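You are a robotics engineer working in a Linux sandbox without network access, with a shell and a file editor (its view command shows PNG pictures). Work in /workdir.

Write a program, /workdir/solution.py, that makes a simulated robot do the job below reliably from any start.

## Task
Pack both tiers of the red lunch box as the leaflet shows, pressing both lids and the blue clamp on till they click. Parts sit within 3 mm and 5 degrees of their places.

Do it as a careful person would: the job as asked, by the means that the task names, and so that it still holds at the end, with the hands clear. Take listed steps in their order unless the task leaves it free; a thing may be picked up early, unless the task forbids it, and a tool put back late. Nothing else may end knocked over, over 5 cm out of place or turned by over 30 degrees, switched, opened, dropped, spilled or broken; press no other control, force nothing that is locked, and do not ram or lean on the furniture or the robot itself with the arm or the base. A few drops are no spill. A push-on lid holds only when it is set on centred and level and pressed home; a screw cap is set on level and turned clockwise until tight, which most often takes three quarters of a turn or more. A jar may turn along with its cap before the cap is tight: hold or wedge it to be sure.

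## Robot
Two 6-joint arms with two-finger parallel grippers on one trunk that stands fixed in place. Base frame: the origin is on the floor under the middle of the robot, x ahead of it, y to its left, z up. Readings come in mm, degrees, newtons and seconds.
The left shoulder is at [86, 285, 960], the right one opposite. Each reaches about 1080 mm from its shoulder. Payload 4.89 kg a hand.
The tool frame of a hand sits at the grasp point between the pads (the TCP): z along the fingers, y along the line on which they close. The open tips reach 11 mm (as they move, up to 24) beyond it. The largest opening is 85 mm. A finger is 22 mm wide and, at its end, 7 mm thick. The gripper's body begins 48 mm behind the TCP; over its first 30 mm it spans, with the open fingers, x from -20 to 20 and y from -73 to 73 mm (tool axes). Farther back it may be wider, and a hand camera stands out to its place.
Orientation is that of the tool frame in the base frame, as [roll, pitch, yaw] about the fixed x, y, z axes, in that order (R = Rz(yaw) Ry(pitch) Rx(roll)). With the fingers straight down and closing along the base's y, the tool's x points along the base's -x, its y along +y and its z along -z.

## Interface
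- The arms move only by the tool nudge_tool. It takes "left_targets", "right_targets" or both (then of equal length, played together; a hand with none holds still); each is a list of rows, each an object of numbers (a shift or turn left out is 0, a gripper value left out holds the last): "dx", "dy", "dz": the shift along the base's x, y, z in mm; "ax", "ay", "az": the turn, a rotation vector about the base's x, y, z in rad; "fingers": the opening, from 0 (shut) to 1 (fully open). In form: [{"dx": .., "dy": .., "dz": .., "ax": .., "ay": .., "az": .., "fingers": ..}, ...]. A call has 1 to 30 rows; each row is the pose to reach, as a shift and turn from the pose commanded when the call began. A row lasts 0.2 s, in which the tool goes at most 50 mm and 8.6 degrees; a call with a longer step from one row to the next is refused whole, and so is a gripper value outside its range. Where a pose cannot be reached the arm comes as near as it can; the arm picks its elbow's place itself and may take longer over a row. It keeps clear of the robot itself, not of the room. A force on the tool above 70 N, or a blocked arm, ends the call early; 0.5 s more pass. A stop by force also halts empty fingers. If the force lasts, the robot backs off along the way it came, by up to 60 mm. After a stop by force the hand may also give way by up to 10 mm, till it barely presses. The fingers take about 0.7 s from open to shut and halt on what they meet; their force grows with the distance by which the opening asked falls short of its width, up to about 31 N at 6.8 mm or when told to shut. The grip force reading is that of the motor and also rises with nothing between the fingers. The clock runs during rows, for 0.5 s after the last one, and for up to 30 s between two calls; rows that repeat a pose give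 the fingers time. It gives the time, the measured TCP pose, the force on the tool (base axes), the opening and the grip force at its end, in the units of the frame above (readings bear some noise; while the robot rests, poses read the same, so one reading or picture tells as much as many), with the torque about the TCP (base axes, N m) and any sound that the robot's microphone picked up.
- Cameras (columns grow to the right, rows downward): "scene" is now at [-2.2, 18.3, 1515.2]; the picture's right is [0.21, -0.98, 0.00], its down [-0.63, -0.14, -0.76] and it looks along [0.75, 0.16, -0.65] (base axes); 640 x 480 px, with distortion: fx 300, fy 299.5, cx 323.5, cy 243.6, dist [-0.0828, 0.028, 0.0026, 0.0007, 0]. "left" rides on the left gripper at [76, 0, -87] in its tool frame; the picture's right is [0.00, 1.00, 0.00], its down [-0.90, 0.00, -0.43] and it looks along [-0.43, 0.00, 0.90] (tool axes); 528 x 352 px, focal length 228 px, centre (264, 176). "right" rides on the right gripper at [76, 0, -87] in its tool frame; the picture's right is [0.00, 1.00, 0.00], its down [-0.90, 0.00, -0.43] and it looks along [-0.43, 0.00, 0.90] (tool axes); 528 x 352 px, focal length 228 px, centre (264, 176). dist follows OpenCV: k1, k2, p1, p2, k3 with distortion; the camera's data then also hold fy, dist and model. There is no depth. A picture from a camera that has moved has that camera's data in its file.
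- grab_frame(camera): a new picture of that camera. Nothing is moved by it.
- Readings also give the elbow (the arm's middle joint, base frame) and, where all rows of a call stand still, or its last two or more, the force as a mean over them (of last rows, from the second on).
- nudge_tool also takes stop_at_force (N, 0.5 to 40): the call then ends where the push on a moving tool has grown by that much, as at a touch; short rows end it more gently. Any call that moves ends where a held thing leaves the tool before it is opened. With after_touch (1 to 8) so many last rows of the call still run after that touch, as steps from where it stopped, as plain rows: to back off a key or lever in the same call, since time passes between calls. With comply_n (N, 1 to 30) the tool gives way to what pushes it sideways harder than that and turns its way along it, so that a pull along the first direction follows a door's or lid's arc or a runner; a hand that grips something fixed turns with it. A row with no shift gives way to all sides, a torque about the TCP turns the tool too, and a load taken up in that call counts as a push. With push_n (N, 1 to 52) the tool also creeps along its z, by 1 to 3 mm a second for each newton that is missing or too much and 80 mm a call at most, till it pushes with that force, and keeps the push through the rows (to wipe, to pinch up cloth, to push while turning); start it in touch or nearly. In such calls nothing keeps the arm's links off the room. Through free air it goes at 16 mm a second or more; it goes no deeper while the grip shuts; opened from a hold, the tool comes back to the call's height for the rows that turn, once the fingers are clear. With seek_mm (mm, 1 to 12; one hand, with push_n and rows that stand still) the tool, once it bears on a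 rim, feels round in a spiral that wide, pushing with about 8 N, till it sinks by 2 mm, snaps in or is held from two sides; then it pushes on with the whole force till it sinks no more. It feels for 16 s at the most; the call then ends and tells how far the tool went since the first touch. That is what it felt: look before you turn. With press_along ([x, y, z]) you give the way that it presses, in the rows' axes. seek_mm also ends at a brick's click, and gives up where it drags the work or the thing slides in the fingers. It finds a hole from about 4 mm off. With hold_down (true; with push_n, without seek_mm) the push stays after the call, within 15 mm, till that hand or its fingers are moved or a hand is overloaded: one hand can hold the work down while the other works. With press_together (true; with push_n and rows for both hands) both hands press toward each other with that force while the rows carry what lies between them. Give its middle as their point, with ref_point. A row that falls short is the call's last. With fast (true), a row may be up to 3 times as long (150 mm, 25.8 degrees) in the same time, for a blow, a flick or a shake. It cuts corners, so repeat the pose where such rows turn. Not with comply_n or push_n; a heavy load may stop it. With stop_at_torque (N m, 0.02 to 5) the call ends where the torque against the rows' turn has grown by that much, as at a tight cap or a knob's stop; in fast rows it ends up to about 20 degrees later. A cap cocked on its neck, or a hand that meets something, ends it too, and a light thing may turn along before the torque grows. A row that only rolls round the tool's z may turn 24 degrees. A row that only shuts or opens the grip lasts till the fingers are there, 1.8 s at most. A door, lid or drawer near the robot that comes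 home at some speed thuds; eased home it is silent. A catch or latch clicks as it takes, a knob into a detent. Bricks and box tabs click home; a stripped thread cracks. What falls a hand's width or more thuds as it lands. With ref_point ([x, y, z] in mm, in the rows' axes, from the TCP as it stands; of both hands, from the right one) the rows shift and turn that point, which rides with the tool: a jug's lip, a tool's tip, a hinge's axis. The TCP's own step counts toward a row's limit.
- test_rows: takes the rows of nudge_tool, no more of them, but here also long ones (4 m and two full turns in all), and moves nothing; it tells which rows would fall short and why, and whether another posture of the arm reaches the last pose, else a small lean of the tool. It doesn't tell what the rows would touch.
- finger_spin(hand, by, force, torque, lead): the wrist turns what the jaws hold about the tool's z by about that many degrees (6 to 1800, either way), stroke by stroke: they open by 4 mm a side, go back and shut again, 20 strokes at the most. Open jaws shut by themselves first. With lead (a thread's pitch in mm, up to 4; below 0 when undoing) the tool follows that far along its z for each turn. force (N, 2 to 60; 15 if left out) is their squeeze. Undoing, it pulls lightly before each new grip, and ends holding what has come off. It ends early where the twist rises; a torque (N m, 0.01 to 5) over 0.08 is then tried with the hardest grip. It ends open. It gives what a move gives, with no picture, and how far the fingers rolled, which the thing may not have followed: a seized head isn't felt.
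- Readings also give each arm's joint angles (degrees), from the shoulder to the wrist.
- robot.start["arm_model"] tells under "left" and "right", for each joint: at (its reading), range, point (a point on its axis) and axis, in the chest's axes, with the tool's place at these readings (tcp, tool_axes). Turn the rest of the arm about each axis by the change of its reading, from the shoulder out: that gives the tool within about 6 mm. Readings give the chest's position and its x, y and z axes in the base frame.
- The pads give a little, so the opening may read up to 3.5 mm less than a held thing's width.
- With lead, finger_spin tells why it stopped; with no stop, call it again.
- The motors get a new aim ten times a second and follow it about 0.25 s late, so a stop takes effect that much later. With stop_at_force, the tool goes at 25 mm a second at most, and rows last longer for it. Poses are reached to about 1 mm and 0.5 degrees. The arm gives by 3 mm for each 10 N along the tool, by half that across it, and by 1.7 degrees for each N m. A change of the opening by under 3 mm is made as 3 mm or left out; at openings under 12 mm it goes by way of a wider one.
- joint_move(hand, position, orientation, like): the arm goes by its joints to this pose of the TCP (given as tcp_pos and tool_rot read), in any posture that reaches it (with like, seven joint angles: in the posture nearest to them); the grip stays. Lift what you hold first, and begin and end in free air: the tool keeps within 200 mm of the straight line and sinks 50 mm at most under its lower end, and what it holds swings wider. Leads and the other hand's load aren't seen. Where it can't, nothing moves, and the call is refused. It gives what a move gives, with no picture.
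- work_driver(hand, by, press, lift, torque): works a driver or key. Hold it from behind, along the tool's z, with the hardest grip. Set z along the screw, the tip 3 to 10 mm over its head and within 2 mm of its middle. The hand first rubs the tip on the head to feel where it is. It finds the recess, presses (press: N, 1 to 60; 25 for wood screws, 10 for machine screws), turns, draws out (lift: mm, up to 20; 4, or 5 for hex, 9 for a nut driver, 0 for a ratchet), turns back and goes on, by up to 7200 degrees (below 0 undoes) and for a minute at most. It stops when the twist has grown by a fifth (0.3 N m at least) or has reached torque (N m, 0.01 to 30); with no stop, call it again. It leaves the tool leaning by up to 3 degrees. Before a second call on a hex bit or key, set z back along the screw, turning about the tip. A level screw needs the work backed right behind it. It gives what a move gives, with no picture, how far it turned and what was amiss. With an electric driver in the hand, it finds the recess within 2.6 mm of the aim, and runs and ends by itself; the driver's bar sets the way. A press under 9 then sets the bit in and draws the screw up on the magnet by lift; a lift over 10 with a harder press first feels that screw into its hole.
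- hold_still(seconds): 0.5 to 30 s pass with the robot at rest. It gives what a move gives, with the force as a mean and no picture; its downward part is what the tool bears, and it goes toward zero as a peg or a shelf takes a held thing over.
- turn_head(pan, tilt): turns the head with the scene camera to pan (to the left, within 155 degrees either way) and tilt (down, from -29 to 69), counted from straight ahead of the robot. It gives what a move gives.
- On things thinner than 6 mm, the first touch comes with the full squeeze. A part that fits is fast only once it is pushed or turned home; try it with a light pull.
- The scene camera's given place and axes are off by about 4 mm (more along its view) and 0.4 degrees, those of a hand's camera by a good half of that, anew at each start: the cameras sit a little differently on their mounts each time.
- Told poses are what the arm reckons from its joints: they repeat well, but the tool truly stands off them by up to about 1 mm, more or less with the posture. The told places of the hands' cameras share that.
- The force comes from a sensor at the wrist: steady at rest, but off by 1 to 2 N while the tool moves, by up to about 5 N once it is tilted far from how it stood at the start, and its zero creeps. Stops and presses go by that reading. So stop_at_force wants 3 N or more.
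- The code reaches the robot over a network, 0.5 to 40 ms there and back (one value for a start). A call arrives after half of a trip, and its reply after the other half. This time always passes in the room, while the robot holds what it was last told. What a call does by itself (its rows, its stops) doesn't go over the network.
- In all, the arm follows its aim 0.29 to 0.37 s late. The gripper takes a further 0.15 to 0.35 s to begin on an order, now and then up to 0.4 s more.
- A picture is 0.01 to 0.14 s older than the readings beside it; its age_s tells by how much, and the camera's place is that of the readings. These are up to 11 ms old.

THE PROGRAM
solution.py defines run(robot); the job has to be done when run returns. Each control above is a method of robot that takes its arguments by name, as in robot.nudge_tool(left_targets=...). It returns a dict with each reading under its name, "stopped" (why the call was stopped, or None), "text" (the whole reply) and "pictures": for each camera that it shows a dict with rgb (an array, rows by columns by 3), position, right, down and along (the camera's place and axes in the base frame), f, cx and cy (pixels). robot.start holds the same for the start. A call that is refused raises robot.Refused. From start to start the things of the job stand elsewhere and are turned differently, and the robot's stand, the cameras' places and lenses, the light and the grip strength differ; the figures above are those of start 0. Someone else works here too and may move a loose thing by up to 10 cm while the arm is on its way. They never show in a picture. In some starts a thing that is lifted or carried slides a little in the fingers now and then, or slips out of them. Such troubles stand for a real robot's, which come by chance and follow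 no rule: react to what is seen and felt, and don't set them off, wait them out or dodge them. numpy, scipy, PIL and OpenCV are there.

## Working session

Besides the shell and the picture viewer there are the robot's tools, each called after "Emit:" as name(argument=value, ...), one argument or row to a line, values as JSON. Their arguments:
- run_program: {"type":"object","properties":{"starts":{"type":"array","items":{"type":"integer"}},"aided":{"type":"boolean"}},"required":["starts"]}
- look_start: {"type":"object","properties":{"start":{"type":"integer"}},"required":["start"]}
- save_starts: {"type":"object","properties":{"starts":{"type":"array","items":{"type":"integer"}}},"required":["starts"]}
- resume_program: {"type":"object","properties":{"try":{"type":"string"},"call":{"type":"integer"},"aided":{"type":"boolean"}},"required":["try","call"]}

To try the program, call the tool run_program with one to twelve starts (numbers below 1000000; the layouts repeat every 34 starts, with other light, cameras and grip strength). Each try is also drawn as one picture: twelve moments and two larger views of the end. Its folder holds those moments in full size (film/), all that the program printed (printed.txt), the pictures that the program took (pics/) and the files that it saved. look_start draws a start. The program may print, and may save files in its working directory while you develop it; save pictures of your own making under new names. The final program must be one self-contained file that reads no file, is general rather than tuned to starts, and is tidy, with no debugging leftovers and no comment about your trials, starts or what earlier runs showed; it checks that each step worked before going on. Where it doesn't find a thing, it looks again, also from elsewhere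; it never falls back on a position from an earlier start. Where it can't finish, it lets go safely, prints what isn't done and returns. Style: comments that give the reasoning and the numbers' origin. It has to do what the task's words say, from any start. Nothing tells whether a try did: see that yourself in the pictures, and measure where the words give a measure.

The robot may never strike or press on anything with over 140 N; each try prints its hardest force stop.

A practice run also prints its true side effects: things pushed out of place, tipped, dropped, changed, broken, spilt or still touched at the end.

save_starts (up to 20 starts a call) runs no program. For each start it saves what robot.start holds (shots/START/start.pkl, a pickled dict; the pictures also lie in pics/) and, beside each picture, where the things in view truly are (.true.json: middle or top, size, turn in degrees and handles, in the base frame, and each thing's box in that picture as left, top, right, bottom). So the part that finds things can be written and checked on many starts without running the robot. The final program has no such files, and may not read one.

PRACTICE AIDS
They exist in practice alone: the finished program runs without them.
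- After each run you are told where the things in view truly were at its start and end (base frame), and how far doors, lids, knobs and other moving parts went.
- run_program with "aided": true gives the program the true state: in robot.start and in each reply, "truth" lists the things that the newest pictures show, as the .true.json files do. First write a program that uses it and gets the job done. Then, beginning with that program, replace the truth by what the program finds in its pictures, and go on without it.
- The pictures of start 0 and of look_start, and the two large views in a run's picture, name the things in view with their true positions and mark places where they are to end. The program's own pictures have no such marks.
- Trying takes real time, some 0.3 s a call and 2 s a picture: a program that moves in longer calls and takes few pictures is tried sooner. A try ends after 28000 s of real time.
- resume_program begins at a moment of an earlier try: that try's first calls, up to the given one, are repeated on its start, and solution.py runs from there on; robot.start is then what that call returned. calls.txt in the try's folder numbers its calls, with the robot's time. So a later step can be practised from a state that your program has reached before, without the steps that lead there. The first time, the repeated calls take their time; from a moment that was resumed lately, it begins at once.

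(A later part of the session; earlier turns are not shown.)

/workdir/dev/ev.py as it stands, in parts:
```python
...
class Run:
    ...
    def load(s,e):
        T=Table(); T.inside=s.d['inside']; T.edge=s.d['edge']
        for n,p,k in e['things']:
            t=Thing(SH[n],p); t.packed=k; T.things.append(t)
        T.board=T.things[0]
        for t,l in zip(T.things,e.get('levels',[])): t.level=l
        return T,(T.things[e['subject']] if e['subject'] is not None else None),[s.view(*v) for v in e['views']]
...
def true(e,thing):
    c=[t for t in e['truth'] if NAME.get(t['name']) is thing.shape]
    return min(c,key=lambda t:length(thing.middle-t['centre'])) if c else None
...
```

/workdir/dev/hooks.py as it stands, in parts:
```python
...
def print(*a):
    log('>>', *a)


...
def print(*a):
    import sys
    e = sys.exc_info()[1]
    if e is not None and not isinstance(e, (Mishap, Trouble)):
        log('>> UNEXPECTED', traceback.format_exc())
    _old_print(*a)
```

```bash
cd /workdir/runs/050_start220; ls; ls film; ls pics | wc -l; ls pics | tail -8; head -5 calls.txt; tail -5 calls.txt; grep -n "def " /workdir/src/g_job.py
```

```text
calls.txt
film
film.png
pics
printed.txt
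solution.py
00_0s.png
01_51s.png
02_115s.png
03_189s.png
04_300s.png
05_465s.png
06_644s.png
07_893s.png
08_1101s.png
09_1361s.png
10_1591s.png
11_1924s.png
376
979_right.json
979_right.png
985_right.json
985_right.png
994_left.json
994_left.png
997_left.json
997_left.png
1 3.6 s nudge_tool
2 6.7 s nudge_tool
3 10.7 s nudge_tool
4 10.7 s grab_frame
5 13.3 s nudge_tool
996 1914.3 s nudge_tool
997 1915.3 s nudge_tool
998 1917.3 s nudge_tool
999 1919.7 s nudge_tool
1000 1924.0 s nudge_tool
9:    def __init__(self, shape, base, x, y, yaw, level):
15:    def pose(self, base):
20:def leaflet():
49:    def __init__(self, robot):
57:    def use(self, arm):
65:    def base_of(self, place):
70:    def survey(self):
83:    def take_stock(self):
108:    def touch_table(self, arm, tried):
131:    def looker(self, thing):
136:    def inspect(self, thing):
153:    def seek(self, thing):
161:    def take(self, thing, move):
189:    def let_go(self, arm, opening, lift):
194:    def measure_load(self, arm, seating):
220:    def tool_for(arm, goal):
228:    def put(self, arm, goal, place=None):
269:    def correction(self, thing, move):
278:    def correct(self, arm, step):
288:    def seat(self, arm, goal):
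309:    def has_slid(self, arm):
319:    def press_home(arm, tool):
329:    def feel(arm, free):
339:    def takers(self, place):
344:    def direct(self, thing, start, place, ignored=()):
352:    def aside(self, thing, takers, keep_clear=(), ignored=()):
358:    def plan(self, thing, place, ignored=()):
371:    def carry(self, thing, move, place=None):
390:    def make_room(self, thing, place):
415:    def grippable(self, thing, shift):
421:    def shove(self, thing, arm, tool, way):
431:    def drag(self, thing, way):
443:    def draw_box_near(self):
461:    def hemmed_in(self):
474:    def recover(self):
491:    def attempt(self, step, *arguments):
502:    def misplaced(self, place, allowed):
511:    def choose(self, place):
520:    def work_on(self, place):
545:    def recheck(self, place, views):
554:    def pack(self):
564:def run(robot):
```

View /workdir/runs/050_start230/film.png

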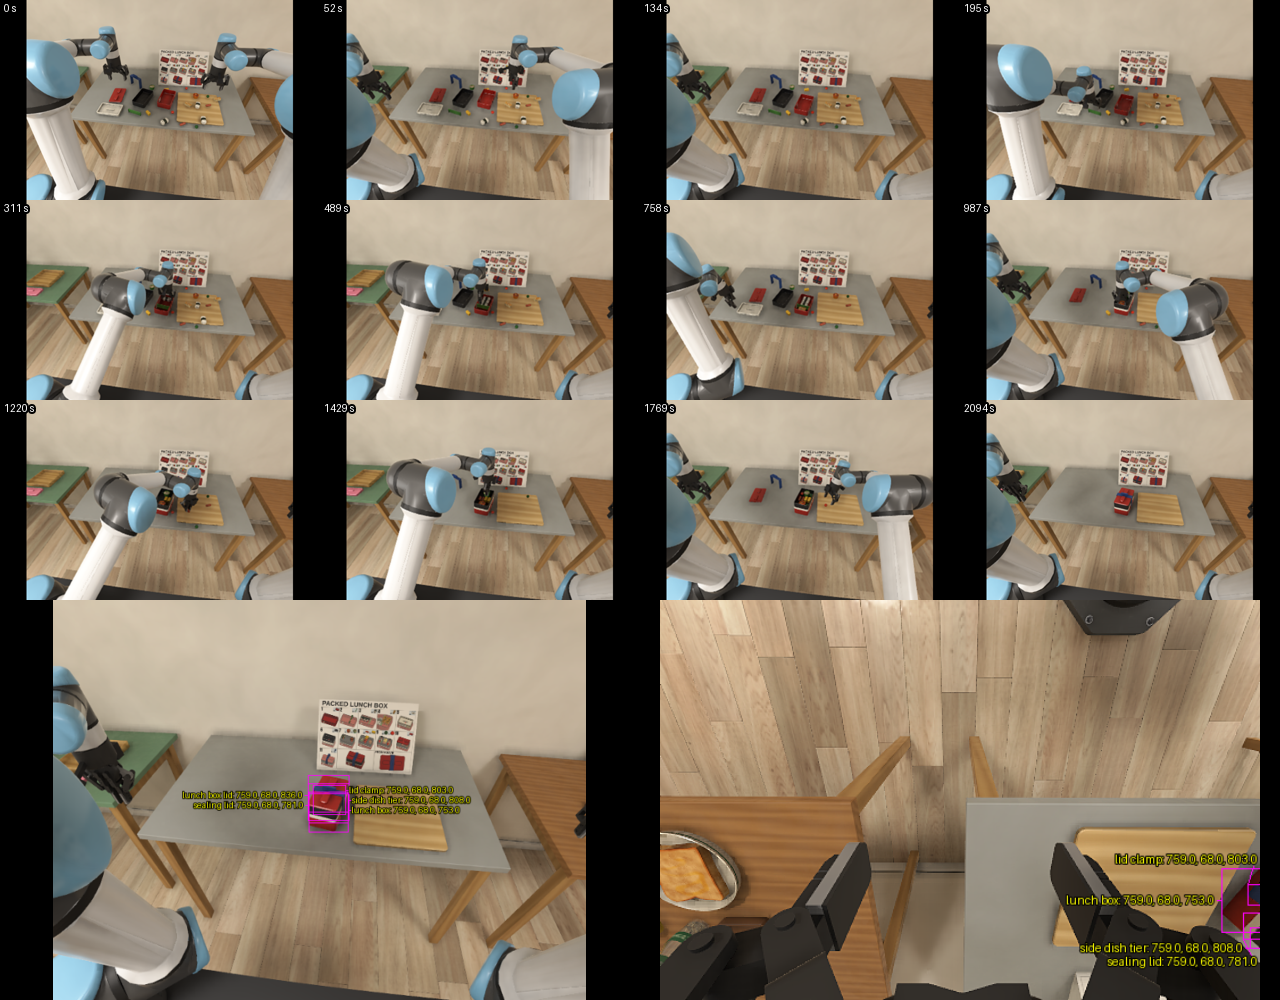

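```bash
cd /workdir; sed -n 1,160p src/g_job.py
```

```text
# ------------------------------------------------------------------- the job

class Place:
    """Where the leaflet wants one part: on which base, where along and across the box
    and turned how, and how high its bottom then is over the table."""

    def __init__(self, shape, base, x, y, yaw, level):
        self.shape, self.base, self.level = shape, base, TABLE + level
        self.local = pose((x, y, 0), turn(Z * yaw))
        self.thing, self.done = None, False
        self.tries = self.arrivals = 0

    def pose(self, base):
        place = base.pose @ self.local
        return pose(np.r_[place[:2, 3], self.level + self.shape.half[2]], place[:3, :3])


def leaflet():
    """The leaflet's steps in their order.  x runs along the box toward the end with the
    ribs; the places were measured on the leaflet's drawings, with the box as the scale."""
    return [Place(shape, base, x, y, yaw, level) for shape, base, level, yaw, spots in (
        (DIVIDER, BOX, 4, 90, [(26, 0)]),
        (ROLL, BOX, 4, 90, [(-65, 0), (-29.8, 0), (5.4, 0)]),
        (TOAST, BOX, 4, 90, [(41.7, 0), (68.6, 0)]),
        (INNER_LID, BOX, 41, 0, [(0, 0)]),
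        (TIER, INNER_LID, 55, 0, [(0, 0)]),
        (SALAD, TIER, 63.7, 0, [(-58.2, 0)]),
        (STEW, TIER, 63.7, 0, [(58.2, 0)]),
        (OMELETTE, TIER, 63.7, 0, [(0, 35.4), (0, 12.4)]),
        (SAUSAGE, TIER, 63.7, 0, [(0, -11.8), (0, -35.2)]),
        (BROCCOLI, TIER, 63.7, 0, [(-55.2, 36), (55.2, 36)]),
        (TOMATO, TIER, 63.7, 0, [(-55.2, -36), (55.2, -36)]),
        (LID, TIER, 96, 0, [(0, 0)]),
        (CLAMP, LID, 15, 90, [(0, 0)])) for x, y in spots]


CLICKING = (INNER_LID, LID, CLAMP)
# The left camera's places (x, y), headings and slants that show its half of the table
# from three sides; the right one's are mirrored.
SURVEY = ((780, 440, 90, 25), (780, 230, 90, 25), (740, 30, 80, 25), (700, 120, 10, 30), (540, 110, 0, 30),
          (560, 450, 0, 30), (720, 430, 0, 30), (780, 560, -90, 25), (780, 300, -90, 25), (720, 80, -70, 30))


class Job:
    """Works through the leaflet, one look and one move at a time."""

    def __init__(self, robot):
        self.table = Table()
        self.arms = [Arm(robot, side, self.table) for side in ('left', 'right')]
        self.active = self.arms[0]
        self.places = leaflet()
        self.surveys = 0
        self.strayed = None         # a part of the box that has to be found again

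    def use(self, arm):
        """Only one arm at a time is over the table."""
        for other in self.arms:
            if other is not arm:
                other.park()
        self.active = arm
        return arm

    def base_of(self, place):
        return self.table.of(place.base)[0]

    # ---- looking

    def survey(self):
        """Pictures of the whole table, each time from somewhat different places."""
        shift = np.array(((0, 0, 0), (30, 60, -25), (-20, -60, -25))[self.surveys % 3])
        self.surveys += 1
        views = []
        for arm in self.arms:
            self.use(arm).set_fingers(OPEN)
            for x, y, course, slant in SURVEY:
                eye = (np.array([x, y, 1050]) + shift) * (1, arm.sign, 1)
                arm.travel(arm.within_reach([arm.viewpoint(eye, arm.sign * course, slant)])[0])
                views.append(arm.look())
        return views

    def take_stock(self):
        """Finds all things, and the errors of the cameras' colours and mounts and of the arms' heights."""
        for arm in self.arms:
            arm.park()
        views = self.survey()
        for arm in self.arms:
            greys = np.vstack([view.greys()[1] for view in views if view.camera is arm.camera])
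            arm.camera.balance = np.median(greys / greys.mean(1, keepdims=True), 0).astype(np.float32)
        if self.table.take_stock(views):
            views += self.survey()
            self.table.find_stock(views)
        if not self.table.of(BOX):
            raise Trouble('the lunch box is not to be seen')
        self.table.face_box(views)
        for arm in self.arms[::-1]:
            tried = []
            while len(tried) < 3 and not self.attempt(self.touch_table, arm, tried):
                self.attempt(self.inspect, self.table.of(BOX)[0])
            for view in views:
                if view.camera is arm.camera:
                    view.tool = shifted(view.tool, Z * arm.bias)
                    view.update()
        self.table.calibrate(views)
        self.strayed = self.table.of(BOX)[0]

    def touch_table(self, arm, tried):
        """Ties the arm's heights to the table, by a touch on a free spot near the box
        that was not tried before; returns whether it could."""
        room = self.table.room(self.table.without(self.table.board) + tried)
        merit = np.minimum(room, 60) - np.linalg.norm(MAP[..., :2] - self.table.of(BOX)[0].middle[:2], axis=2) / 20
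        merit += np.minimum(spare_reach(arm, MAP + Z * (TABLE + 60)) - 20, 0)
        spot = MAP[np.unravel_index(np.argmax(merit), merit.shape)]
        tried.append(Thing(STEW, pose(spot)))
        level, space = float(self.table.ground(spot)), arm.space()
        tools = [pose(spot + Z * (level + tip_reach(16)), turn(Z * yaw) @ turn(Y * 180)) for yaw in range(-90, 91, 30)]
        tool = max(tools, key=lambda tool: space.shaft(arm, tool, 16, ROOMY) - arm.strain(tool))
        self.use(arm).set_fingers(16)
        arm.travel(shifted(tool, Z * 20))
        if not arm.go(shifted(tool, Z * -10), 2, stop_at_force=4):
            raise Trouble('the table is lower than it looks')
        arm.go(shifted(arm.aim, Z * -2.5), pressing=True)
        bias = level + tip_reach(arm.opening) - arm.tool[2, 3]
        arm.rise(25)
        if abs(bias) < 3:       # the arm's reckoning is better than that, so something lay in the way
            arm.bias = bias
            arm.tool = arm.aim = shifted(arm.tool, Z * bias)
        return abs(bias) < 3

    def looker(self, thing):
        """The arm that reaches the thing best, with a preference for the one at work."""
        merits = [min(spare_reach(arm, thing.middle), 60) + 25 * (arm is self.active) for arm in self.arms]
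        return self.use(self.arms[np.argmax(merits)])

    def inspect(self, thing):
        """Measures a thing from close by.  If it isn't where it was, looks ever farther afield."""
        for attempt in range(4):
            arm = self.looker(thing)
            views = arm.look_at(thing, 3 if attempt or thing.mishaps or thing.shape in (ROLL, TOAST, BROCCOLI) else 2)
            self.table.notice(views, thing)
            # A poor fit is only believed once looks from elsewhere have found nothing better.  If the
            # last view alone is poor, someone has just moved the thing, or there is glare on it.
            if (self.table.locate(thing, views, 15) and thing.score > 0.42 - 0.04 * attempt
                    and (attempt or support(thing, views[-1:], self.table.without(thing)) > 0.2)):
                return views
            print(f'The {thing.shape.name} is not where it was; looking for it.')
            thing.packed &= thing.shape in FLOORS
            if not (attempt < 2 and self.table.locate(thing, arm.look_at(thing, 3, 130), 160)):
                self.seek(thing)
        raise Trouble(f'the {thing.shape.name} is not to be found')

    def seek(self, thing):
        """Looks over the whole table for whatever is most like the thing."""
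        views = self.survey()
        self.table.notice(views, thing)
        self.table.locate(thing, views, 1e4)

    # ---- handling
```

```bash
cd /workdir; sed -n 160,590p src/g_job.py
```

```text
    def take(self, thing, move):
        """Comes down on a thing, ready to stop at a touch, and grips it."""
        arm, grip = self.use(move.arm), move.grip
        space = self.table.space(thing, thing.pose)
        tool = move.start @ grip.tool
        arm.set_fingers(space.widest(arm, tool, grip.width))
        arm.travel(arm.within_reach([tool @ pose(Z * -35)])[0])

        # A last look: someone may have moved it, and this arm's own camera knows best.
        view, before, others = arm.look(), thing.pose, self.table.without(thing)
        if len(seen_edges(thing, view, others)[0]) > 20:      # unless the box hides it
            fit([thing], [view], [leeway((2, 2, 0.5), (0.5, 0.5, 2))], others, (5, 3, 2, 1.5))
            if support(thing, [view], others) < 0.2:
                thing.pose, thing.unseen = before, not thing.unseen
                if thing.unseen:        # twice in a row it is rather glare or shade
                    raise Mishap(f'the {thing.shape.name} has gone from under the hand')
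        thing.unseen = False
        tool = thing.pose @ inverse(before) @ tool
        arm.go(tool @ pose(Z * -25))
        if arm.go(tool, 4, stop_at_force=6):
            arm.go(tool @ pose(Z * -35))
            raise Mishap(f'the fingers met something beside the {thing.shape.name}')
        if not arm.close_on(grip):
            self.let_go(arm, space.widest(arm, tool, grip.width), 35)
            raise Mishap(f'the fingers missed the {thing.shape.name}')
        arm.load, arm.hold, arm.grip = thing, inverse(grip.tool), grip
        thing.pose, thing.packed, thing.origin = arm.tool @ arm.hold, False, thing.middle

    def let_go(self, arm, opening, lift):
        arm.load = None
        arm.set_fingers(opening)
        arm.rise(lift)

    def measure_load(self, arm, seating):
        """Finds how a rigid part really sits in the hand, and returns a view of the rest.
        Food is squeezed out of shape, so it is better measured once it is set down."""
        thing = arm.load
        if not arm.feels_load():
            raise Mishap(f'the {thing.shape.name} has slipped out of the hand')
        view, others, before, results = arm.look(), self.table.without(thing), thing.pose, []
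        around = view.ignoring(thing)
        if thing.shape.form == 'flat':
            # The pads square it up, but it may slide between them.  The red lid is held off its
            # middle and may also swivel about them; its weight never lets it swivel upward.
            pads = moved(arm.tool, Z * 12) - thing.middle
            for sag, pivot in [(0, 0 * X), (5, 0 * X), (10, 0 * X)] + [(0, pads)] * (thing.shape is LID):
                thing.pose = shifted(before, Z * -sag)
                prior = leeway((3, 0.7, 1), (0.3, 5, 1), arm.tool[:3, :3], pivot)
                fit([thing], [view], [prior], others, (10, 6, 4, 3, 2, 1.5))
                bonus = -sag / 70 if not pivot.any() else 0.1 if before[2, 3] - thing.middle[2] > 1.2 else -1
                results.append((weakest_support(thing, [view], others) + bonus, thing.pose))
            thing.score, thing.pose = max(results, key=lambda result: result[0])
            # Held by the very tips, it would give way when it is felt into its place.
            if thing.score < 0.35 or (seating and before[2, 3] - thing.middle[2] > 5):
                raise Mishap(f'the {thing.shape.name} does not sit in the hand as it should')
            arm.hold = inverse(arm.tool) @ thing.pose
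        return around

    @staticmethod
    def tool_for(arm, goal):
        """The tool pose that puts the load at the goal; round food may face any way."""
        if arm.load.shape.form == 'round':
            planned = goal @ arm.grip.tool
            held = planned @ arm.hold
            goal = pose(goal[:3, 3], turn_onto(held[:3, 2], goal[:3, 2]) @ held[:3, :3])
        return goal @ inverse(arm.hold)

    def put(self, arm, goal, place=None):
        """Sets the load down at the goal, which is its place or a free spot."""
        thing = arm.load
        arm.rise(float(self.table.space(thing, thing.pose).lift(thing.corners()[:, 2].min())))
        lift = Z * self.table.space(thing, goal).lift(moved(goal, thing.shape.corners)[:, 2].min())
        # From over the place too little of the base shows, so it is first seen from elsewhere.  The
        # hand keeps its attitude, which makes the camera's errors the same for the part and its base.
        hover, lookouts, views = shifted(self.tool_for(arm, goal), lift), [], []
        if place and thing.shape in (INNER_LID, TIER, LID):
            lookouts = [shifted(hover, 15 * Z + side * 110 * goal[:3, 1]) for side in (-1, 1)]
        elif place and thing.shape.form != 'flat':
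            lookouts = [arm.lookout(hover[:3, :3], self.base_of(place))]
        for tool in lookouts:
            arm.travel(arm.clear_above(tool))
            views.append(arm.look().ignoring(thing))
        arm.travel(hover)
        views.append(self.measure_load(arm, bool(place)))
        if place:
            base = self.base_of(place)
            relative = inverse(base.pose) @ goal
            if not self.table.follow(base, views, thing):
                self.strayed = base
                raise Mishap(f'the {base.shape.name} is not where it was')
            goal = base.pose @ relative
        else:
            self.table.notice(views, thing)
        tool, space = self.tool_for(arm, goal), self.table.space(thing, goal)
        if place and space.shaft(arm, tool, round(arm.opening)) < -1.5:
            raise Mishap(f'the {thing.shape.name} has shifted too far in the hand')
        arm.go(arm.within_reach([shifted(tool, lift)])[0])
        if place and thing.shape.form == 'flat':
            self.seat(arm, goal)
        else:
            # A rigid part goes down till it touches; food would be dented by that.
            beyond = 8 if thing.shape.form == 'flat' else 0.3
            arm.go(shifted(tool, Z * -beyond), 3, stop_at_force=4)
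            if arm.tool[2, 3] - tool[2, 3] > 4 + beyond:
                arm.rise(lift[2])
                raise Mishap(f'the {thing.shape.name} met something on its way down')
        self.let_go(arm, space.widest(arm, arm.tool, arm.grip.width), lift[2])

    def correction(self, thing, move):
        """The move's goal, if packed food can get there without being lifted out; else None."""
        goal = min(twins(thing.shape, move.goal), key=lambda twin: np.abs(twin - move.start).sum())
        way = moved(goal, thing.shape.corners) - moved(move.start, thing.shape.corners)
        if not thing.packed or thing.shape.form == 'flat' or np.linalg.norm(way, axis=1).max() >= 8:
            return None
        gap = self.table.space(thing, goal).shaft(move.arm, goal @ move.grip.tool, move.grip.width + SNUG)
        return goal if gap > -0.5 else None

    def correct(self, arm, step):
        """Shifts the load by a small step, in its own axes.  That is more exact than setting it down
        anew, since the step was measured against the box in the very same pictures."""
        thing, tool = arm.load, arm.load.pose @ step @ arm.grip.tool
        space = self.table.space(thing, tool @ arm.hold)
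        arm.go(shifted(arm.aim, Z * 2))
        arm.go(shifted(tool, Z * 2), 2)
        arm.go(tool, 2, stop_at_force=4)
        self.let_go(arm, space.widest(arm, arm.tool, arm.grip.width), float(space.lift(thing.level)))

    def seat(self, arm, goal):
        """Lowers a rigid part into its place, where it has about half a millimetre of play."""
        thing, fitting, offset = arm.load, Fitting(arm.load.shape), np.zeros(3)
        arm.clicked = False
        for attempt in range(8):
            if attempt in (2, 5) and self.has_slid(arm):
                fitting, offset = Fitting(thing.shape), np.zeros(3)
            tool = goal @ pose((*offset[:2], 0), turn(Z * offset[2])) @ inverse(arm.hold)
            arm.go(pose(np.r_[tool[:2, 3], arm.tool[2, 3]], tool[:3, :3]))
            free = arm.sense()
            arm.go(shifted(tool, Z * -1), 1.5, stop_at_force=4)
            above, tried = arm.tool[2, 3] - tool[2, 3], inverse(goal) @ thing.pose
            if above < 0.4 * fitting.heights.min():
                if self.press_home(arm, tool):
                    return
                break       # so hard a push may have shifted it in the fingers
            offset = fitting.next_offset(np.r_[tried[:2, 3], heading(tried[:3, 0])], above, self.feel(arm, free))
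            arm.go(shifted(arm.tool, Z * (max(fitting.heights.min() - above, 0) + 3)))
        arm.rise(30)
        raise Mishap(f'the {thing.shape.name} does not go in')

    def has_slid(self, arm):
        """Measures the load again.  A slight difference is left aside, to keep what has been felt."""
        arm.rise(25)
        hold, corners = arm.hold, arm.load.corners()
        self.measure_load(arm, True)
        if np.linalg.norm(arm.load.corners() - corners, axis=1).mean() < 2:
            arm.hold = hold
        return arm.hold is not hold

    @staticmethod
    def press_home(arm, tool):
        """Presses the part down, till it clicks if it has a catch; returns whether it did.
        The catches take at about 20 N."""
        catch = arm.load.shape in CLICKING
        while not arm.clicked and arm.force[2] < (33 if catch else 5) and arm.aim[2, 3] > tool[2, 3] - 18:
            arm.go(shifted(arm.aim, Z * -2), pressing=True)
        arm.go(shifted(arm.aim, Z * (arm.tool[2, 3] - arm.aim[2, 3])))
        return arm.clicked or not catch

    @staticmethod
    def feel(arm, free):
        """Presses lightly on whatever is in the way.  The torque tells where the part bears."""
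        arm.go(shifted(arm.aim, Z * -2.5), pressing=True)
        force, torque, _ = (now - before for now, before in zip(arm.sense(), free))
        drop = arm.tool[2, 3] - arm.load.corners()[:, 2].min()
        lever = np.cross(Z, torque + drop * np.cross(Z, force)) / max(force[2], 1)
        return moved(inverse(arm.load.pose), arm.tool[:3, 3] + lever)[:2]

    # ---- deciding

    def takers(self, place):
        """The arms that reach the place."""
        point = place.pose(self.base_of(place))[:3, 3] + Z * 70
        return [arm for arm in self.arms if spare_reach(arm, point) > 0] or self.arms

    def direct(self, thing, start, place, ignored=()):
        """The best single move from a pose to the place, or None."""
        goal, there = place.pose(self.base_of(place)), copy.copy(thing)
        there.pose = start
        return best_move(self.arms, there, [(twin, 0) for twin in twins(thing.shape, goal)],
                         self.table.space(thing, start, ignored), self.table.space(thing, goal, ignored),
                         thing.shape.form == 'flat')

    def aside(self, thing, takers, keep_clear=(), ignored=()):
        """The best move to a free spot that one of the takers reaches, or None."""
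        goals = resting_goals(self.table, thing, free_spots(self.table, thing, self.arms, takers, keep_clear))
        return best_move(self.arms, thing, goals, self.table.space(thing, thing.pose, ignored),
                         Space(self.table, self.table.without(thing))) if goals else None

    def plan(self, thing, place, ignored=()):
        """The next move toward a place, and whether it gets there.  A detour by a free spot
        is worth it where it saves much leaning or squeezing."""
        direct = self.direct(thing, thing.pose, place, ignored)
        if direct and direct.cost < 11:
            return direct, True
        detour = self.aside(thing, self.takers(place), ignored=ignored)
        if detour and angle(detour.goal[:3, 2], Z) < 5:
            then = self.direct(thing, detour.goal, place, ignored)
            if not then or (direct and direct.cost < detour.cost + then.cost + 3):
                return direct, True
        return (direct, True) if direct and (not detour or direct.cost < detour.cost) else (detour, False)

    def carry(self, thing, move, place=None):
        """Makes a planned move.  A part with a catch is in place once it has clicked; any other
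        is only taken to be so after the next look at it."""
        if not move:
            raise Mishap(f'there is no way to move the {thing.shape.name}')
        thing.mishaps += 1      # unless all goes well
        near = self.correction(thing, move) if place else None
        self.take(thing, move)
        if near is None:
            self.put(move.arm, move.goal, place)
        else:
            self.correct(move.arm, inverse(move.start) @ near)
        thing.mishaps -= 1
        if place:
            thing.packed, thing.level = True, place.level
            place.arrivals += 1
            if thing.shape in CLICKING:
                thing.pose, place.done = place.pose(self.base_of(place)), True

    def make_room(self, thing, place):
        """Moves away a loose neighbour that keeps the hand from the thing or its place.
        If that is no help, the thing itself is pushed into the open, or drawn to its place."""
        goal = Thing(thing.shape, place.pose(self.base_of(place)))
        loose = sorted((other for other in self.table.without(thing)[2:] if not other.packed), key=lambda other: min(
            cKDTree(other.cloud()).query([thing.middle + 30 * Z, goal.middle + 60 * Z])[0]))
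        for count in range(1, min(len(loose), 4) + 1):
            if self.plan(thing, place, loose[:count])[0]:
                blocker = loose[count - 1]
                self.inspect(blocker)
                self.carry(blocker, self.aside(blocker, self.arms, [Thing(LID, thing.pose), Thing(BOARD, goal.pose)]))
                return
        on_table = thing.shape.radius < 60 and self.table.floor(thing, thing.middle) == self.table.ground(thing.middle)
        options = list(shoves(self.table, self.arms, thing)) if on_table and not self.aside(thing, self.arms) else []
        if not options:
            place.arrivals += thing.packed      # a slight error may have to stay
            thing.mishaps += 1
            way = (goal.middle - thing.middle) * (1, 1, 0)
            if not thing.packed or thing.shape.form == 'flat' or length(way) < 2.5:
                raise Mishap(f'the {thing.shape.name} cannot be gripped')
            self.drag(thing, way)
        else:
            helpful = (option for option in options if self.grippable(thing, 50 * option[2]))
            self.shove(thing, *next(helpful, options[0]))

    def grippable(self, thing, shift):
        """Whether the thing could be picked up if it lay so far from where it does."""
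        before, thing.pose = thing.pose, shifted(thing.pose, shift)
        move, thing.pose = self.aside(thing, self.arms), before
        return bool(move)

    def shove(self, thing, arm, tool, way):
        """Pushes a thing along the table with shut fingers, which start about 10 mm behind it."""
        self.use(arm).set_fingers(0)
        arm.travel(arm.within_reach([shifted(tool, Z * 35)])[0])
        if not arm.go(tool, 4, stop_at_force=5):
            arm.go(shifted(tool, 60 * way), 4, stop_at_force=5)
            thing.pose = shifted(thing.pose, way * max((arm.tool - tool)[:3, 3] @ way - 8, 0))
            arm.go(shifted(arm.aim, -5 * way))
        arm.rise(35)

    def drag(self, thing, way):
        """Draws food along under the shut fingertips, where they cannot get around it.
        A tomato rolls, and so comes only half as far as they go."""
        way = way * (2 if thing.shape is TOMATO else 1)
        arm, tool = best_touch(self.table, self.arms, thing, way)
        self.use(arm).set_fingers(0)
        arm.travel(arm.within_reach([shifted(tool, Z * 50)])[0])
        if not arm.go(shifted(tool, Z * 1.5), 4, stop_at_force=3):
            arm.go(shifted(tool, Z * -1), 1, pressing=True)       # 2 to 3 N, too little for a dent
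            arm.go(shifted(arm.aim, way), 1, pressing=True, stop_at_force=4)
        arm.rise(50)

    def draw_box_near(self):
        """Makes the next move toward having the box within reach; returns whether it is."""
        box = self.table.of(BOX)[0]
        goal, in_way = nearer_box(self.table, self.arms, [place for place in self.places if not place.done])
        if np.allclose(goal, box.pose):
            return True
        thing = min(in_way, key=lambda thing: thing.tilt, default=box)
        self.inspect(thing)
        if in_way:
            berth = [Thing(BOX, goal @ pose(shift)) for shift in block((-12, 12), (-12, 12), [0])]
            self.carry(thing, self.aside(thing, self.arms, berth))
        else:
            here, there = self.table.space(box, box.pose), self.table.space(box, goal)
            self.carry(box, best_move(self.arms, box, [(goal, 0)], here, there))
            box.packed = True
            self.inspect(box)
        return False

    def hemmed_in(self):
        """The loose parts that the hand can get at now, but not once the tier is on the box."""
        box, things, result = self.table.of(BOX)[0], self.table.things, []
        for thing in things[2:]:
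            way = (thing.middle - box.middle) * (1, 1, 0)
            if not thing.packed and thing.shape not in (INNER_LID, TIER) and length(way) < 280:
                self.table.things = things + [Thing(TIER, shifted(box.pose, 57 * Z + 4 * unit(way)))]
                later = self.aside(thing, self.arms)
                self.table.things = things
                if not later and self.aside(thing, self.arms):
                    result.append(thing)
        return result

    def recover(self):
        """Empties the hand after a mishap.  What it may still hold is set down on a free spot."""
        arm = self.active
        thing = arm.load
        if not thing:
            return
        if not arm.feels_load():
            self.let_go(arm, arm.opening, 20)
            thing.pose = self.table.settled(thing)
            return
        goals = resting_goals(self.table, thing, free_spots(self.table, thing, [arm], [arm]))
        goal = End(arm, arm.space(), thing.shape, goals, [arm.grip], False).best(0, 1e3)[1]
        tool = self.tool_for(arm, pose(goals[0][0][:3, 3], thing.pose[:3, :3]) if goal is None else goal)
        arm.travel(shifted(tool, Z * 40))
        arm.go(tool, 3, stop_at_force=4)
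        self.let_go(arm, arm.grip.width + 16, 35)

    def attempt(self, step, *arguments):
        """Runs one step of the job and returns its result; None after a mishap."""
        try:
            self.recover()
            if self.strayed:
                self.inspect(self.strayed)
                self.strayed = None
            return step(*arguments)
        except (Mishap, ValueError, IndexError) as mishap:     # the last two where a picture has nothing to fit
            print(f'Trying again: {mishap}.')

    def misplaced(self, place, allowed):
        """Whether the place's part is off by more than so many mm, or 1.6 more in degrees, which
        keeps it under the task's 5.  A tomato has no top, and a floret stands or clearly lies."""
        thing, goal = place.thing, place.pose(self.base_of(place))
        offset = thing.middle - goal[:3, 3]
        turned = {TOMATO: 0, SAUSAGE: mismatch(SAUSAGE, thing.pose, goal), BROCCOLI: thing.tilt / 8}.get(
            thing.shape, max(mismatch(thing.shape, thing.pose, goal), thing.tilt))
        return length(offset[:2]) > allowed or abs(offset[2]) > 2.5 or turned > allowed + 1.6

    def choose(self, place):
        """Of the loose parts of its kind, the one that lies best."""
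        for _ in range(3):
            taken = [other.thing for other in self.places]
            if loose := [thing for thing in self.table.of(place.shape) if thing not in taken]:
                return min(loose, key=lambda thing: thing.tilt + length(thing.middle - self.base_of(place).middle) / 20)
            self.table.find_stock(self.survey())
        raise Trouble(f'no {place.shape.name} is to be found')

    def work_on(self, place):
        """Looks at the place's part, and makes the next move if it isn't in place."""
        thing = place.thing = place.thing or self.choose(place)
        if place.tries % 6 == 5 and not thing.packed:       # so little headway casts doubt on what was seen
            self.seek(thing)
            self.inspect(self.base_of(place))
        if place is self.places[0] and not thing.packed and place.tries < 8 and not self.draw_box_near():
            return
        if place.shape is INNER_LID and place.tries < 6 and (early := self.hemmed_in()):
            self.inspect(early[0])
            self.carry(early[0], self.aside(early[0], self.arms, [Thing(BOARD, self.base_of(place).pose)]))
            return
        views = self.inspect(thing)
        # The task allows 3 mm and the cameras measure to about 0.6; a part that will not do better gets all of it.
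        allowed = min(1.3 + 0.25 * place.arrivals, 2.5) if place.arrivals < 9 else 3.3
        if thing.shape not in CLICKING and not self.misplaced(place, allowed):
            place.done, thing.packed, thing.level = True, True, place.level
            self.recheck(place, views)
            return
        move, arrives = self.plan(thing, place)
        if not move:
            self.make_room(thing, place)
            return
        self.carry(thing, move, place if arrives else None)

    def recheck(self, place, views):
        """The fingers may have nudged what was packed before."""
        for other in self.places:
            if other.done and other.base is place.base and other is not place and other.tries < 10:
                others = self.table.without(other.thing)
                if in_view(other.thing, views, others):
                    fit([other.thing], views, [leeway((3, 3, 0.3), (1, 1, 4))], others, (5, 3, 2, 1.5))
                    other.done = not self.misplaced(other, 2.3) and support(other.thing, views, others) > FOUND

    def pack(self):
        self.take_stock()
        while open_places := [place for place in self.places if not place.done]:
            place = open_places[0]
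            if place.tries > 30:
                raise Trouble(f'the {place.shape.name} does not get into its place')
            self.attempt(self.work_on, place)
            place.tries += 1


def run(robot):
    job = Job(robot)
    try:
        job.pack()
        print('The lunch box is packed and closed.')
    except Exception as trouble:        # whatever it is, the hands still have to be emptied and cleared
        print(f'Stopping: {trouble}. Not done:', ', '.join(place.shape.name for place in job.places if not place.done))
    job.strayed = None
    for arm in (job.active, *job.arms):
        job.attempt(arm.park)
```

```bash
cd /workdir; grep -n -A38 "^def nearer_box" src/f_plan.py; cat runs/050_start230/printed.txt; cat dev/st_final.py | head -60
```

```text
238:def nearer_box(table, arms, places):
239-    """The nearest free pose of the box in which the arms reach all its places, and the
240-    food that lies there.  A big part has to be reached by an arm that can fetch it."""
241-    box = table.of(BOX)[0]
242-    food = [thing for thing in table.things if thing.shape.form != 'flat' and not thing.packed]
243-    room = table.room(table.without(box, *food))
244-    options = np.array([pose(box.middle + shift, turn(Z * yaw) @ box.pose[:3, :3])
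245-                        for shift in block(np.arange(-200, 41, 10), np.arange(-160, 161, 10), [0])
246-                        for yaw in range(-90, 91, 15)])
247-    spare = np.full(len(options), np.inf)
248-    for place in places:
249-        points = options[:, :3] @ place.local[:, 3] + Z * (place.level - TABLE + 2 * place.shape.half[2] + 45)
250-        points[:, 2] += 60 * (place.shape is CLAMP)
251-        fetchers = [arm for arm in arms if place.shape.form != 'flat' or place.shape is DIVIDER
252-                    or any(spare_reach(arm, thing.middle) > -60 for thing in table.of(place.shape))]
253-        spare = np.minimum(spare, np.max([spare_reach(arm, points) for arm in fetchers or arms], axis=0))
254-    axes, middles = options[:, :3, :3], options[:, :3, 3]
255-    rim = np.einsum('pij,nj->pni', axes, block(np.linspace(-86, 86, 9), np.linspace(-54, 54, 7), [0]))
256-    gaps = on_map(room, rim + middles[:, None]).min(1)
257-    local = np.einsum('pji,pnj->pni', axes, np.array([thing.middle for thing in food]) - middles[:, None])
258-    margins = np.array([thing.shape.radius + 4 for thing in food])[:, None]
259-    in_way = (np.abs(local[..., :2]) < BOX.half[:2] + margins).all(-1)
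260-    # The costs are in mm of the box's travel.  It stays where it is if that is just within reach.
261-    travel = np.linalg.norm(middles - box.middle, axis=1) + 30 * np.linalg.norm(axes[..., 0] - box.pose[:3, 0], axis=1)
262-    cost = travel + 60 * in_way.sum(1) + np.where(spare > 15, 0, 300 - 10 * spare)
263-    cost += 4 * np.maximum(18 - gaps, 0) + 1e4 * (gaps < 8)
264-    cost[np.argmin(travel)] = 0 if spare[np.argmin(travel)] > 5 else 1e3
265-    best = np.argmin(cost)
266-    return options[best], [thing for thing, near in zip(food, in_way[best] & (travel[best] > 1)) if near]
267-
268-
269-class Fitting:
270-    """Feels a rigid part into its place.  It weighs many guesses at how far the part is off
271-    (along, across, turned) by how well they explain where it has borne so far."""
272-
273-    # Spots where a part can bear, mirrored to all four corners: x, y, the direction in which
274-    # it is then too far off, its play that way, and how much too high it then stays.
275-    PLUG = ((82, 40, 1, 0, 1, 6), (74, 48, 0, 1, 1, 6))
276-    SPOTS = {DIVIDER: ((48, 7, 1, 0, 0.6, 42), (47, 7, 0, 1, 0.45, 32)),      # the box's rim, its ribs
Trying again: the right hand met something that has been moved.
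Trying again: the tomato cannot be gripped.
Trying again: the tomato cannot be gripped.
Trying again: the tomato cannot be gripped.
Trying again: the tomato cannot be gripped.
The lunch box is packed and closed.
# true offsets at the last accepted check of every part
import sys,glob,re,numpy as np
for d in sorted(glob.glob(f'/workdir/runs/{sys.argv[1]}*')):
    w=[]
    for l in open(d+'/log.txt'):
        m=re.search(r'check (.+?) ok .*TRUE \[(.*?)\] tilt (\d+)',l)
        if m:
            v=np.array(m[2].split(),float); r=np.hypot(*v[:2])
            if r<50: w.append((round(r,1),m[1]))
            if int(m[3])>4 and m[1] not in('tomato','sausage'): print('TILT',l.strip())
    print(d[-3:],max(w),end='; ')
```

```bash
cd /workdir/dev; cp /workdir/solution.py /workdir/dev/final_050.py; cat ../runs/050_start220/pics/997_left.json; echo; grep -n "truth" hooks.py | head -20; python - <<'E'
import json,glob
f=sorted(glob.glob('/workdir/shots/*/pics/*scene.true.json'))[0]
print(json.dumps(json.load(open(f)))[:900])
E
```

```text
{"position": [837.4, 118.0, 955.7], "right": [0.5054, -0.8628, -0.0022], "down": [-0.7298, -0.4289, 0.5324], "along": [-0.4603, -0.2675, -0.8465], "f": 228.0, "cx": 264.0, "cy": 176.0, "age_s": 0.073}
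7:_S = dict(truth=[], calls=0, pics=0, t=0, events=[], job=None, seen={}, verbose=False, last=None)
20:                _S['pics'] += 1; _S['truth'] = rep.get('truth') or []
45:    c = [t for t in _S['truth'] if _NAME.get(t['name']) is thing.shape]
52:        return '(no truth)'
62:        things=[(t.shape.name, t.pose, t.packed) for t in job.table.things], levels=[t.level for t in job.table.things], truth=_S['truth'],
{"time_s": 0.0, "things": [{"name": "lunch box", "centre": [755.0, 228.0, 753.0], "size": [172.0, 111.0, 46.0], "yaw": -175.0, "tilt": 0, "foot_top_z": [730.0, 776.0], "box": [292, 244, 327, 287]}, {"name": "box divider", "centre": [579.0, 204.0, 747.0], "size": [14.0, 97.0, 34.0], "yaw": -176.0, "tilt": 0, "foot_top_z": [730.0, 764.0], "box": [289, 298, 320, 311]}, {"name": "side dish tier", "centre": [723.0, 380.0, 753.0], "size": [172.0, 104.0, 46.0], "yaw": -1.0, "tilt": 0, "foot_top_z": [730.0, 776.0], "box": [245, 244, 289, 286]}, {"name": "rice roll", "centre": [730.0, -286.0, 745.0], "size": [32.0, 52.0, 30.0], "yaw": -9.0, "tilt": 0, "foot_top_z": [730.0, 760.0], "box": [449, 286, 466, 300]}, {"name": "rice roll", "centre": [951.0, 115.0, 745.0], "size": [32.0, 52.0, 30.0], "yaw": 38.0, "tilt": 0, "foot_top_z": [730.0, 760.0], "box": [342, 231, 356, 243]}, {"name": "rice roll", 
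```

```bash
cd /workdir/dev; cat > moments.py <<'E'
# finds the pictures taken with a lid / the tier in hand on both sides of the box
import sys,glob,json,os,numpy as np
def moments(d):
    P=[]
    for f in glob.glob(d+'/pics/*.json'):
        n=os.path.basename(f)[:-5]; c,cam=n.split('_')
        if cam!='scene': P.append((int(c),cam,json.load(open(f)),f[:-5]+'.png'))
    P.sort(key=lambda p:p[0]); out=[]
    for a,b in zip(P,P[1:]):
        if a[1]==b[1] and np.allclose(a[2]['right'],b[2]['right'],atol=.03) and np.allclose(a[2]['down'],b[2]['down'],atol=.03):
            dd=np.linalg.norm(np.array(a[2]['position'][:2])-b[2]['position'][:2])
            if 150<dd<226 and a[0]>150: out.append((a,b))
    return P,out
if __name__=='__main__':
    for d in sorted(glob.glob(f'/workdir/runs/{sys.argv[1]}*')):
        P,o=moments(d); print(d[-3:],[(a[0],b[0],a[1][0],round(a[2]['position'][2])) for a,b in o])
E
python moments.py 050
```

```text
220 [(316, 318, 'l', 898), (447, 449, 'l', 928), (486, 488, 'l', 963), (867, 877, 'l', 894), (1012, 1014, 'l', 989)]
221 [(427, 429, 'l', 928), (465, 467, 'l', 962), (1050, 1052, 'l', 988)]
222 [(469, 471, 'l', 927), (508, 510, 'l', 962), (1123, 1125, 'l', 988)]
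223 [(508, 510, 'l', 927), (545, 547, 'l', 962), (1067, 1069, 'l', 988)]
224 [(481, 483, 'l', 927), (518, 520, 'l', 962), (1033, 1035, 'l', 988)]
225 [(439, 441, 'l', 927), (476, 478, 'l', 961), (1002, 1004, 'l', 989)]
226 [(515, 517, 'l', 928), (555, 557, 'l', 963), (1148, 1150, 'l', 990)]
227 [(545, 547, 'l', 928), (582, 584, 'l', 962), (1211, 1213, 'l', 988)]
228 [(440, 442, 'l', 927), (476, 478, 'l', 962), (1062, 1064, 'l', 989)]
229 [(528, 531, 'l', 927), (566, 568, 'l', 962), (1051, 1053, 'l', 988)]
230 [(428, 430, 'l', 927), (465, 468, 'l', 962), (605, 608, 'l', 925), (644, 648, 'l', 949), (1034, 1036, 'l', 988)]
231 [(431, 433, 'l', 926), (463, 465, 'l', 927), (501, 503, 'l', 962), (524, 527, 'l', 1014), (637, 641, 'l', 929), (1044, 1046, 'l', 976)]
```

```bash
cd /workdir/dev; for d in ../runs/050*; do echo -n "$(grep -c grab_frame $d/calls.txt)/$(ls $d/pics/*.png | wc -l) "; done; echo; awk '{print $4}' ../runs/050_start220/calls.txt | sort | uniq -c; ls ../runs/050_start220/pics | sort -n | head -8
```

```text
185/188 194/197 200/203 199/202 190/193 187/190 210/213 217/220 193/196 194/197 202/205 198/201 
    185 grab_frame
    192 hold_still
    623 nudge_tool
000_left.json
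000_left.png
000_right.json
000_right.png
000_scene.json
000_scene.png
005_left.json
005_left.png
```

```bash
cd /workdir/dev; cat > packed.py <<'E'
import sys,glob,json,numpy as np,cv2
from moments import moments
tiles=[]
for d in sorted(glob.glob(f'/workdir/runs/{sys.argv[1]}*')):
    P,o=moments(d); P=[p for p in P if p[0]>0]
    calls=[int(l.split()[0]) for l in open(d+'/calls.txt') if 'grab_frame' in l]
    num={p[0]:c for p,c in zip(P,calls)}
    tier=[i for i,(a,b) in enumerate(o) if 955<a[2]['position'][2]<970][0]
    low,top=o[tier-1],o[-1]
    print(d[-3:],'lower',num[low[0][0]],num[low[1][0]],'upper',num[top[0][0]],num[top[1][0]])
    # the last picture before the lid is fetched that looks straight at the box
    mid=(np.array(low[0][2]['position'])+low[1][2]['position'])/2
    row=[]
    for pair in (low,top):
        ims=[cv2.imread(p[3]) for p in pair]
        row+= [cv2.resize(im,(396,264)) for im in ims]
    t=np.hstack(row); cv2.putText(t,d[-3:],(5,22),0,.8,(0,255,255),2); tiles.append(t)
for k in range(0,len(tiles),4): cv2.imwrite(f'/workdir/dev/packed{k//4}.png',np.vstack(tiles[k:k+4]))
E
python packed.py 050
```

```text
220 lower 400 402 upper 949 951
221 lower 381 383 upper 987 989
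222 lower 421 423 upper 1058 1060
223 lower 458 460 upper 1003 1005
224 lower 432 434 upper 969 971
225 lower 392 394 upper 939 941
226 lower 464 466 upper 1082 1084
227 lower 494 496 upper 1144 1146
228 lower 394 396 upper 999 1001
229 lower 479 481 upper 988 990
230 lower 382 384 upper 970 972
231 lower 414 416 upper 980 982
```

View /workdir/dev/packed0.png

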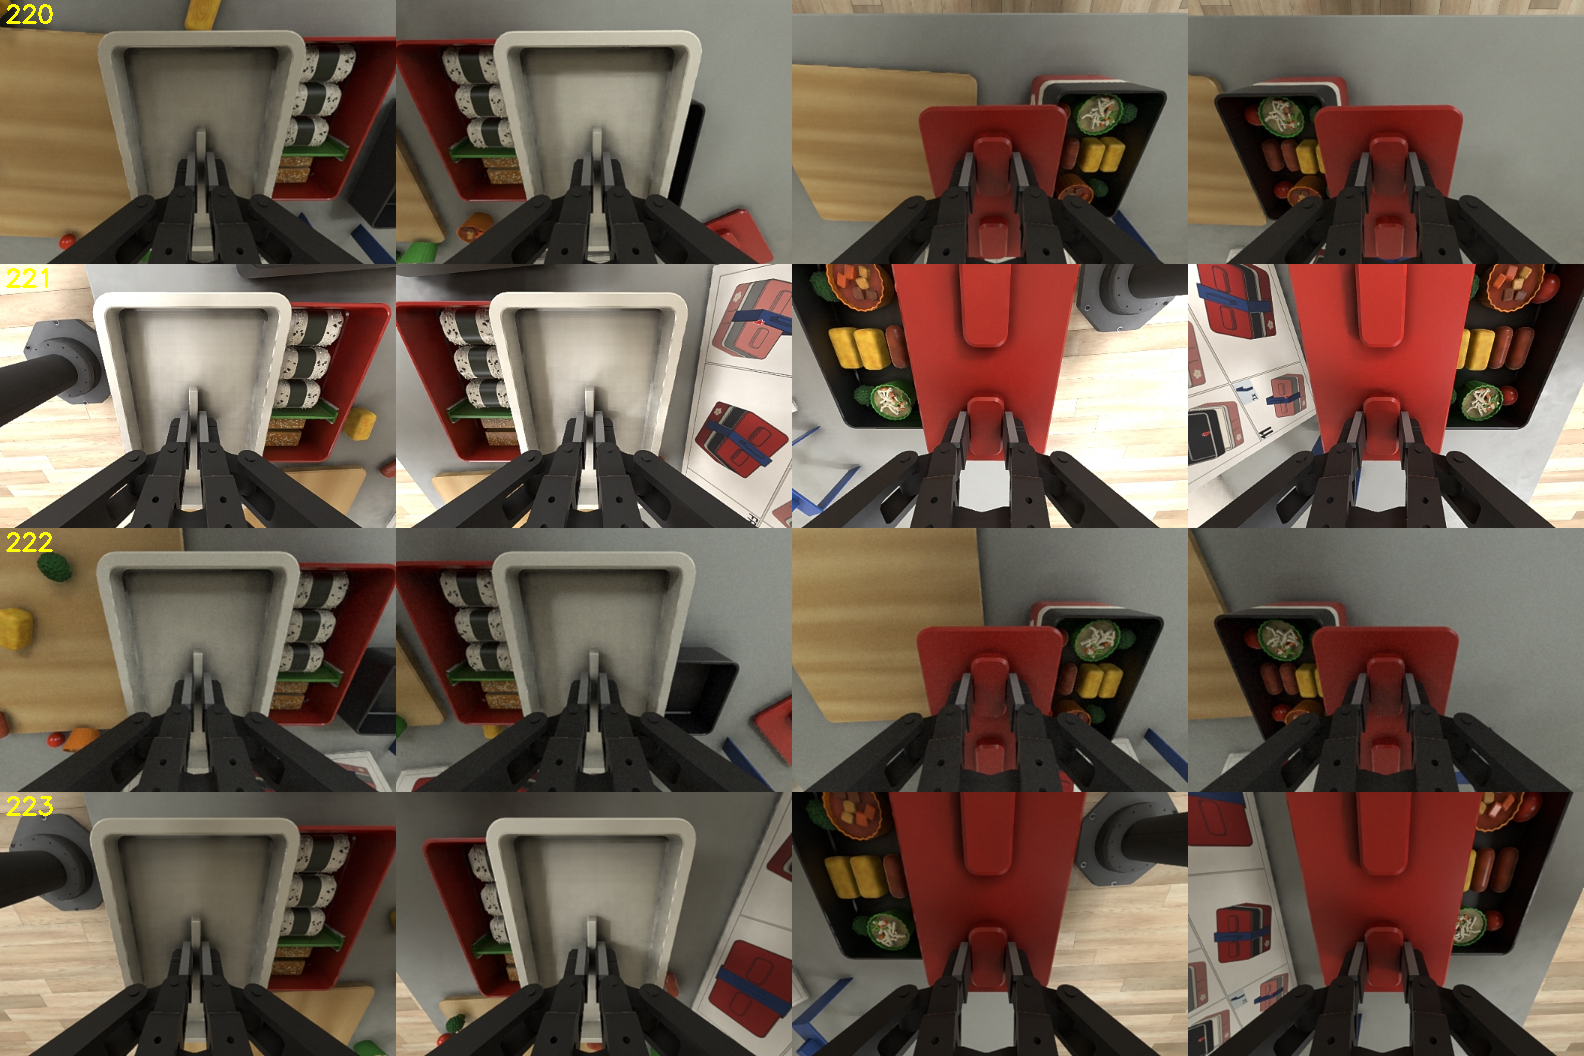

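```bash
cd /workdir/dev; cat > probe.py <<'E'
import numpy as np
PL = {'box divider':[(26,0,90)], 'rice roll':[(-65,0,0),(-29.8,0,0),(5.4,0,0)], 'sesame toast finger':[(41.7,0,0),(68.6,0,0)],
      'salad cup':[(-58.2,0,None)], 'stew cup':[(58.2,0,None)], 'omelette slice':[(0,35.4,0),(0,12.4,0)],
      'small sausage':[(0,-11.8,0),(0,-35.2,0)], 'broccoli':[(-55.2,36,None),(55.2,36,None)], 'cherry tomato':[(-55.2,-36,None),(55.2,-36,None)]}
def run(robot):
    T = {}
    def add(r):
        for t in r.get('truth') or []:
            T[(t['name'], *np.round(np.array(t['centre'])/6))] = t
    add(robot.start); add(robot.grab_frame(camera='scene'))
    right = np.array(robot.start['pictures']['left']['right']) if 'left' in robot.start.get('pictures', {}) else None
    box = [t for t in T.values() if t['name'] == 'lunch box'][0]
    c = np.array(box['centre'])
    away = (np.array(robot.start['left_tcp_pos']) - c)[:2]; away /= np.linalg.norm(away)
    robot.nudge_tool(left_targets=[dict(dx=float(away[0]*k*10), dy=float(away[1]*k*10), dz=8.*k) for k in range(1, 8)])
    add(robot.grab_frame(camera='left')); add(robot.grab_frame(camera='scene'))
    a = np.radians(box['yaw']); R = np.array([[np.cos(a), np.sin(a)], [-np.sin(a), np.cos(a)]])
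    inside = []
    for t in T.values():
        p = R @ (np.array(t['centre']) - c)[:2]
        key = next((k for k in PL if k in t['name']), None)
        if key and abs(p[0]) < 86 and abs(p[1]) < 54: inside.append((key, p, t))
    def off(key, p, s): return min(np.hypot(*(s*p - q[:2])) for q in PL[key])
    s = min((1, -1), key=lambda s: sum(off(k, p, s) for k, p, t in inside))
    out = []
    for k, p, t in sorted(inside, key=lambda e: e[0]):
        yaw = '' if PL[k][0][2] is None else f"/{(t['yaw']-box['yaw']+45) % 90 - 45:.0f}d"
        out.append(f"{k.split()[-1 if k.split()[0] in ('box','rice','small','cherry') else 0][:4]} {off(k, p, s):.1f}{yaw}" + (f" tilt{t['tilt']}" if t['tilt'] and k not in ('cherry tomato','small sausage') else '') + f" z{t['centre'][2]:.0f}")
    print(len(inside), 'sign', s, '|', '; '.join(out))
E
cp probe.py /workdir/solution.py
```

```text
(no output)
```

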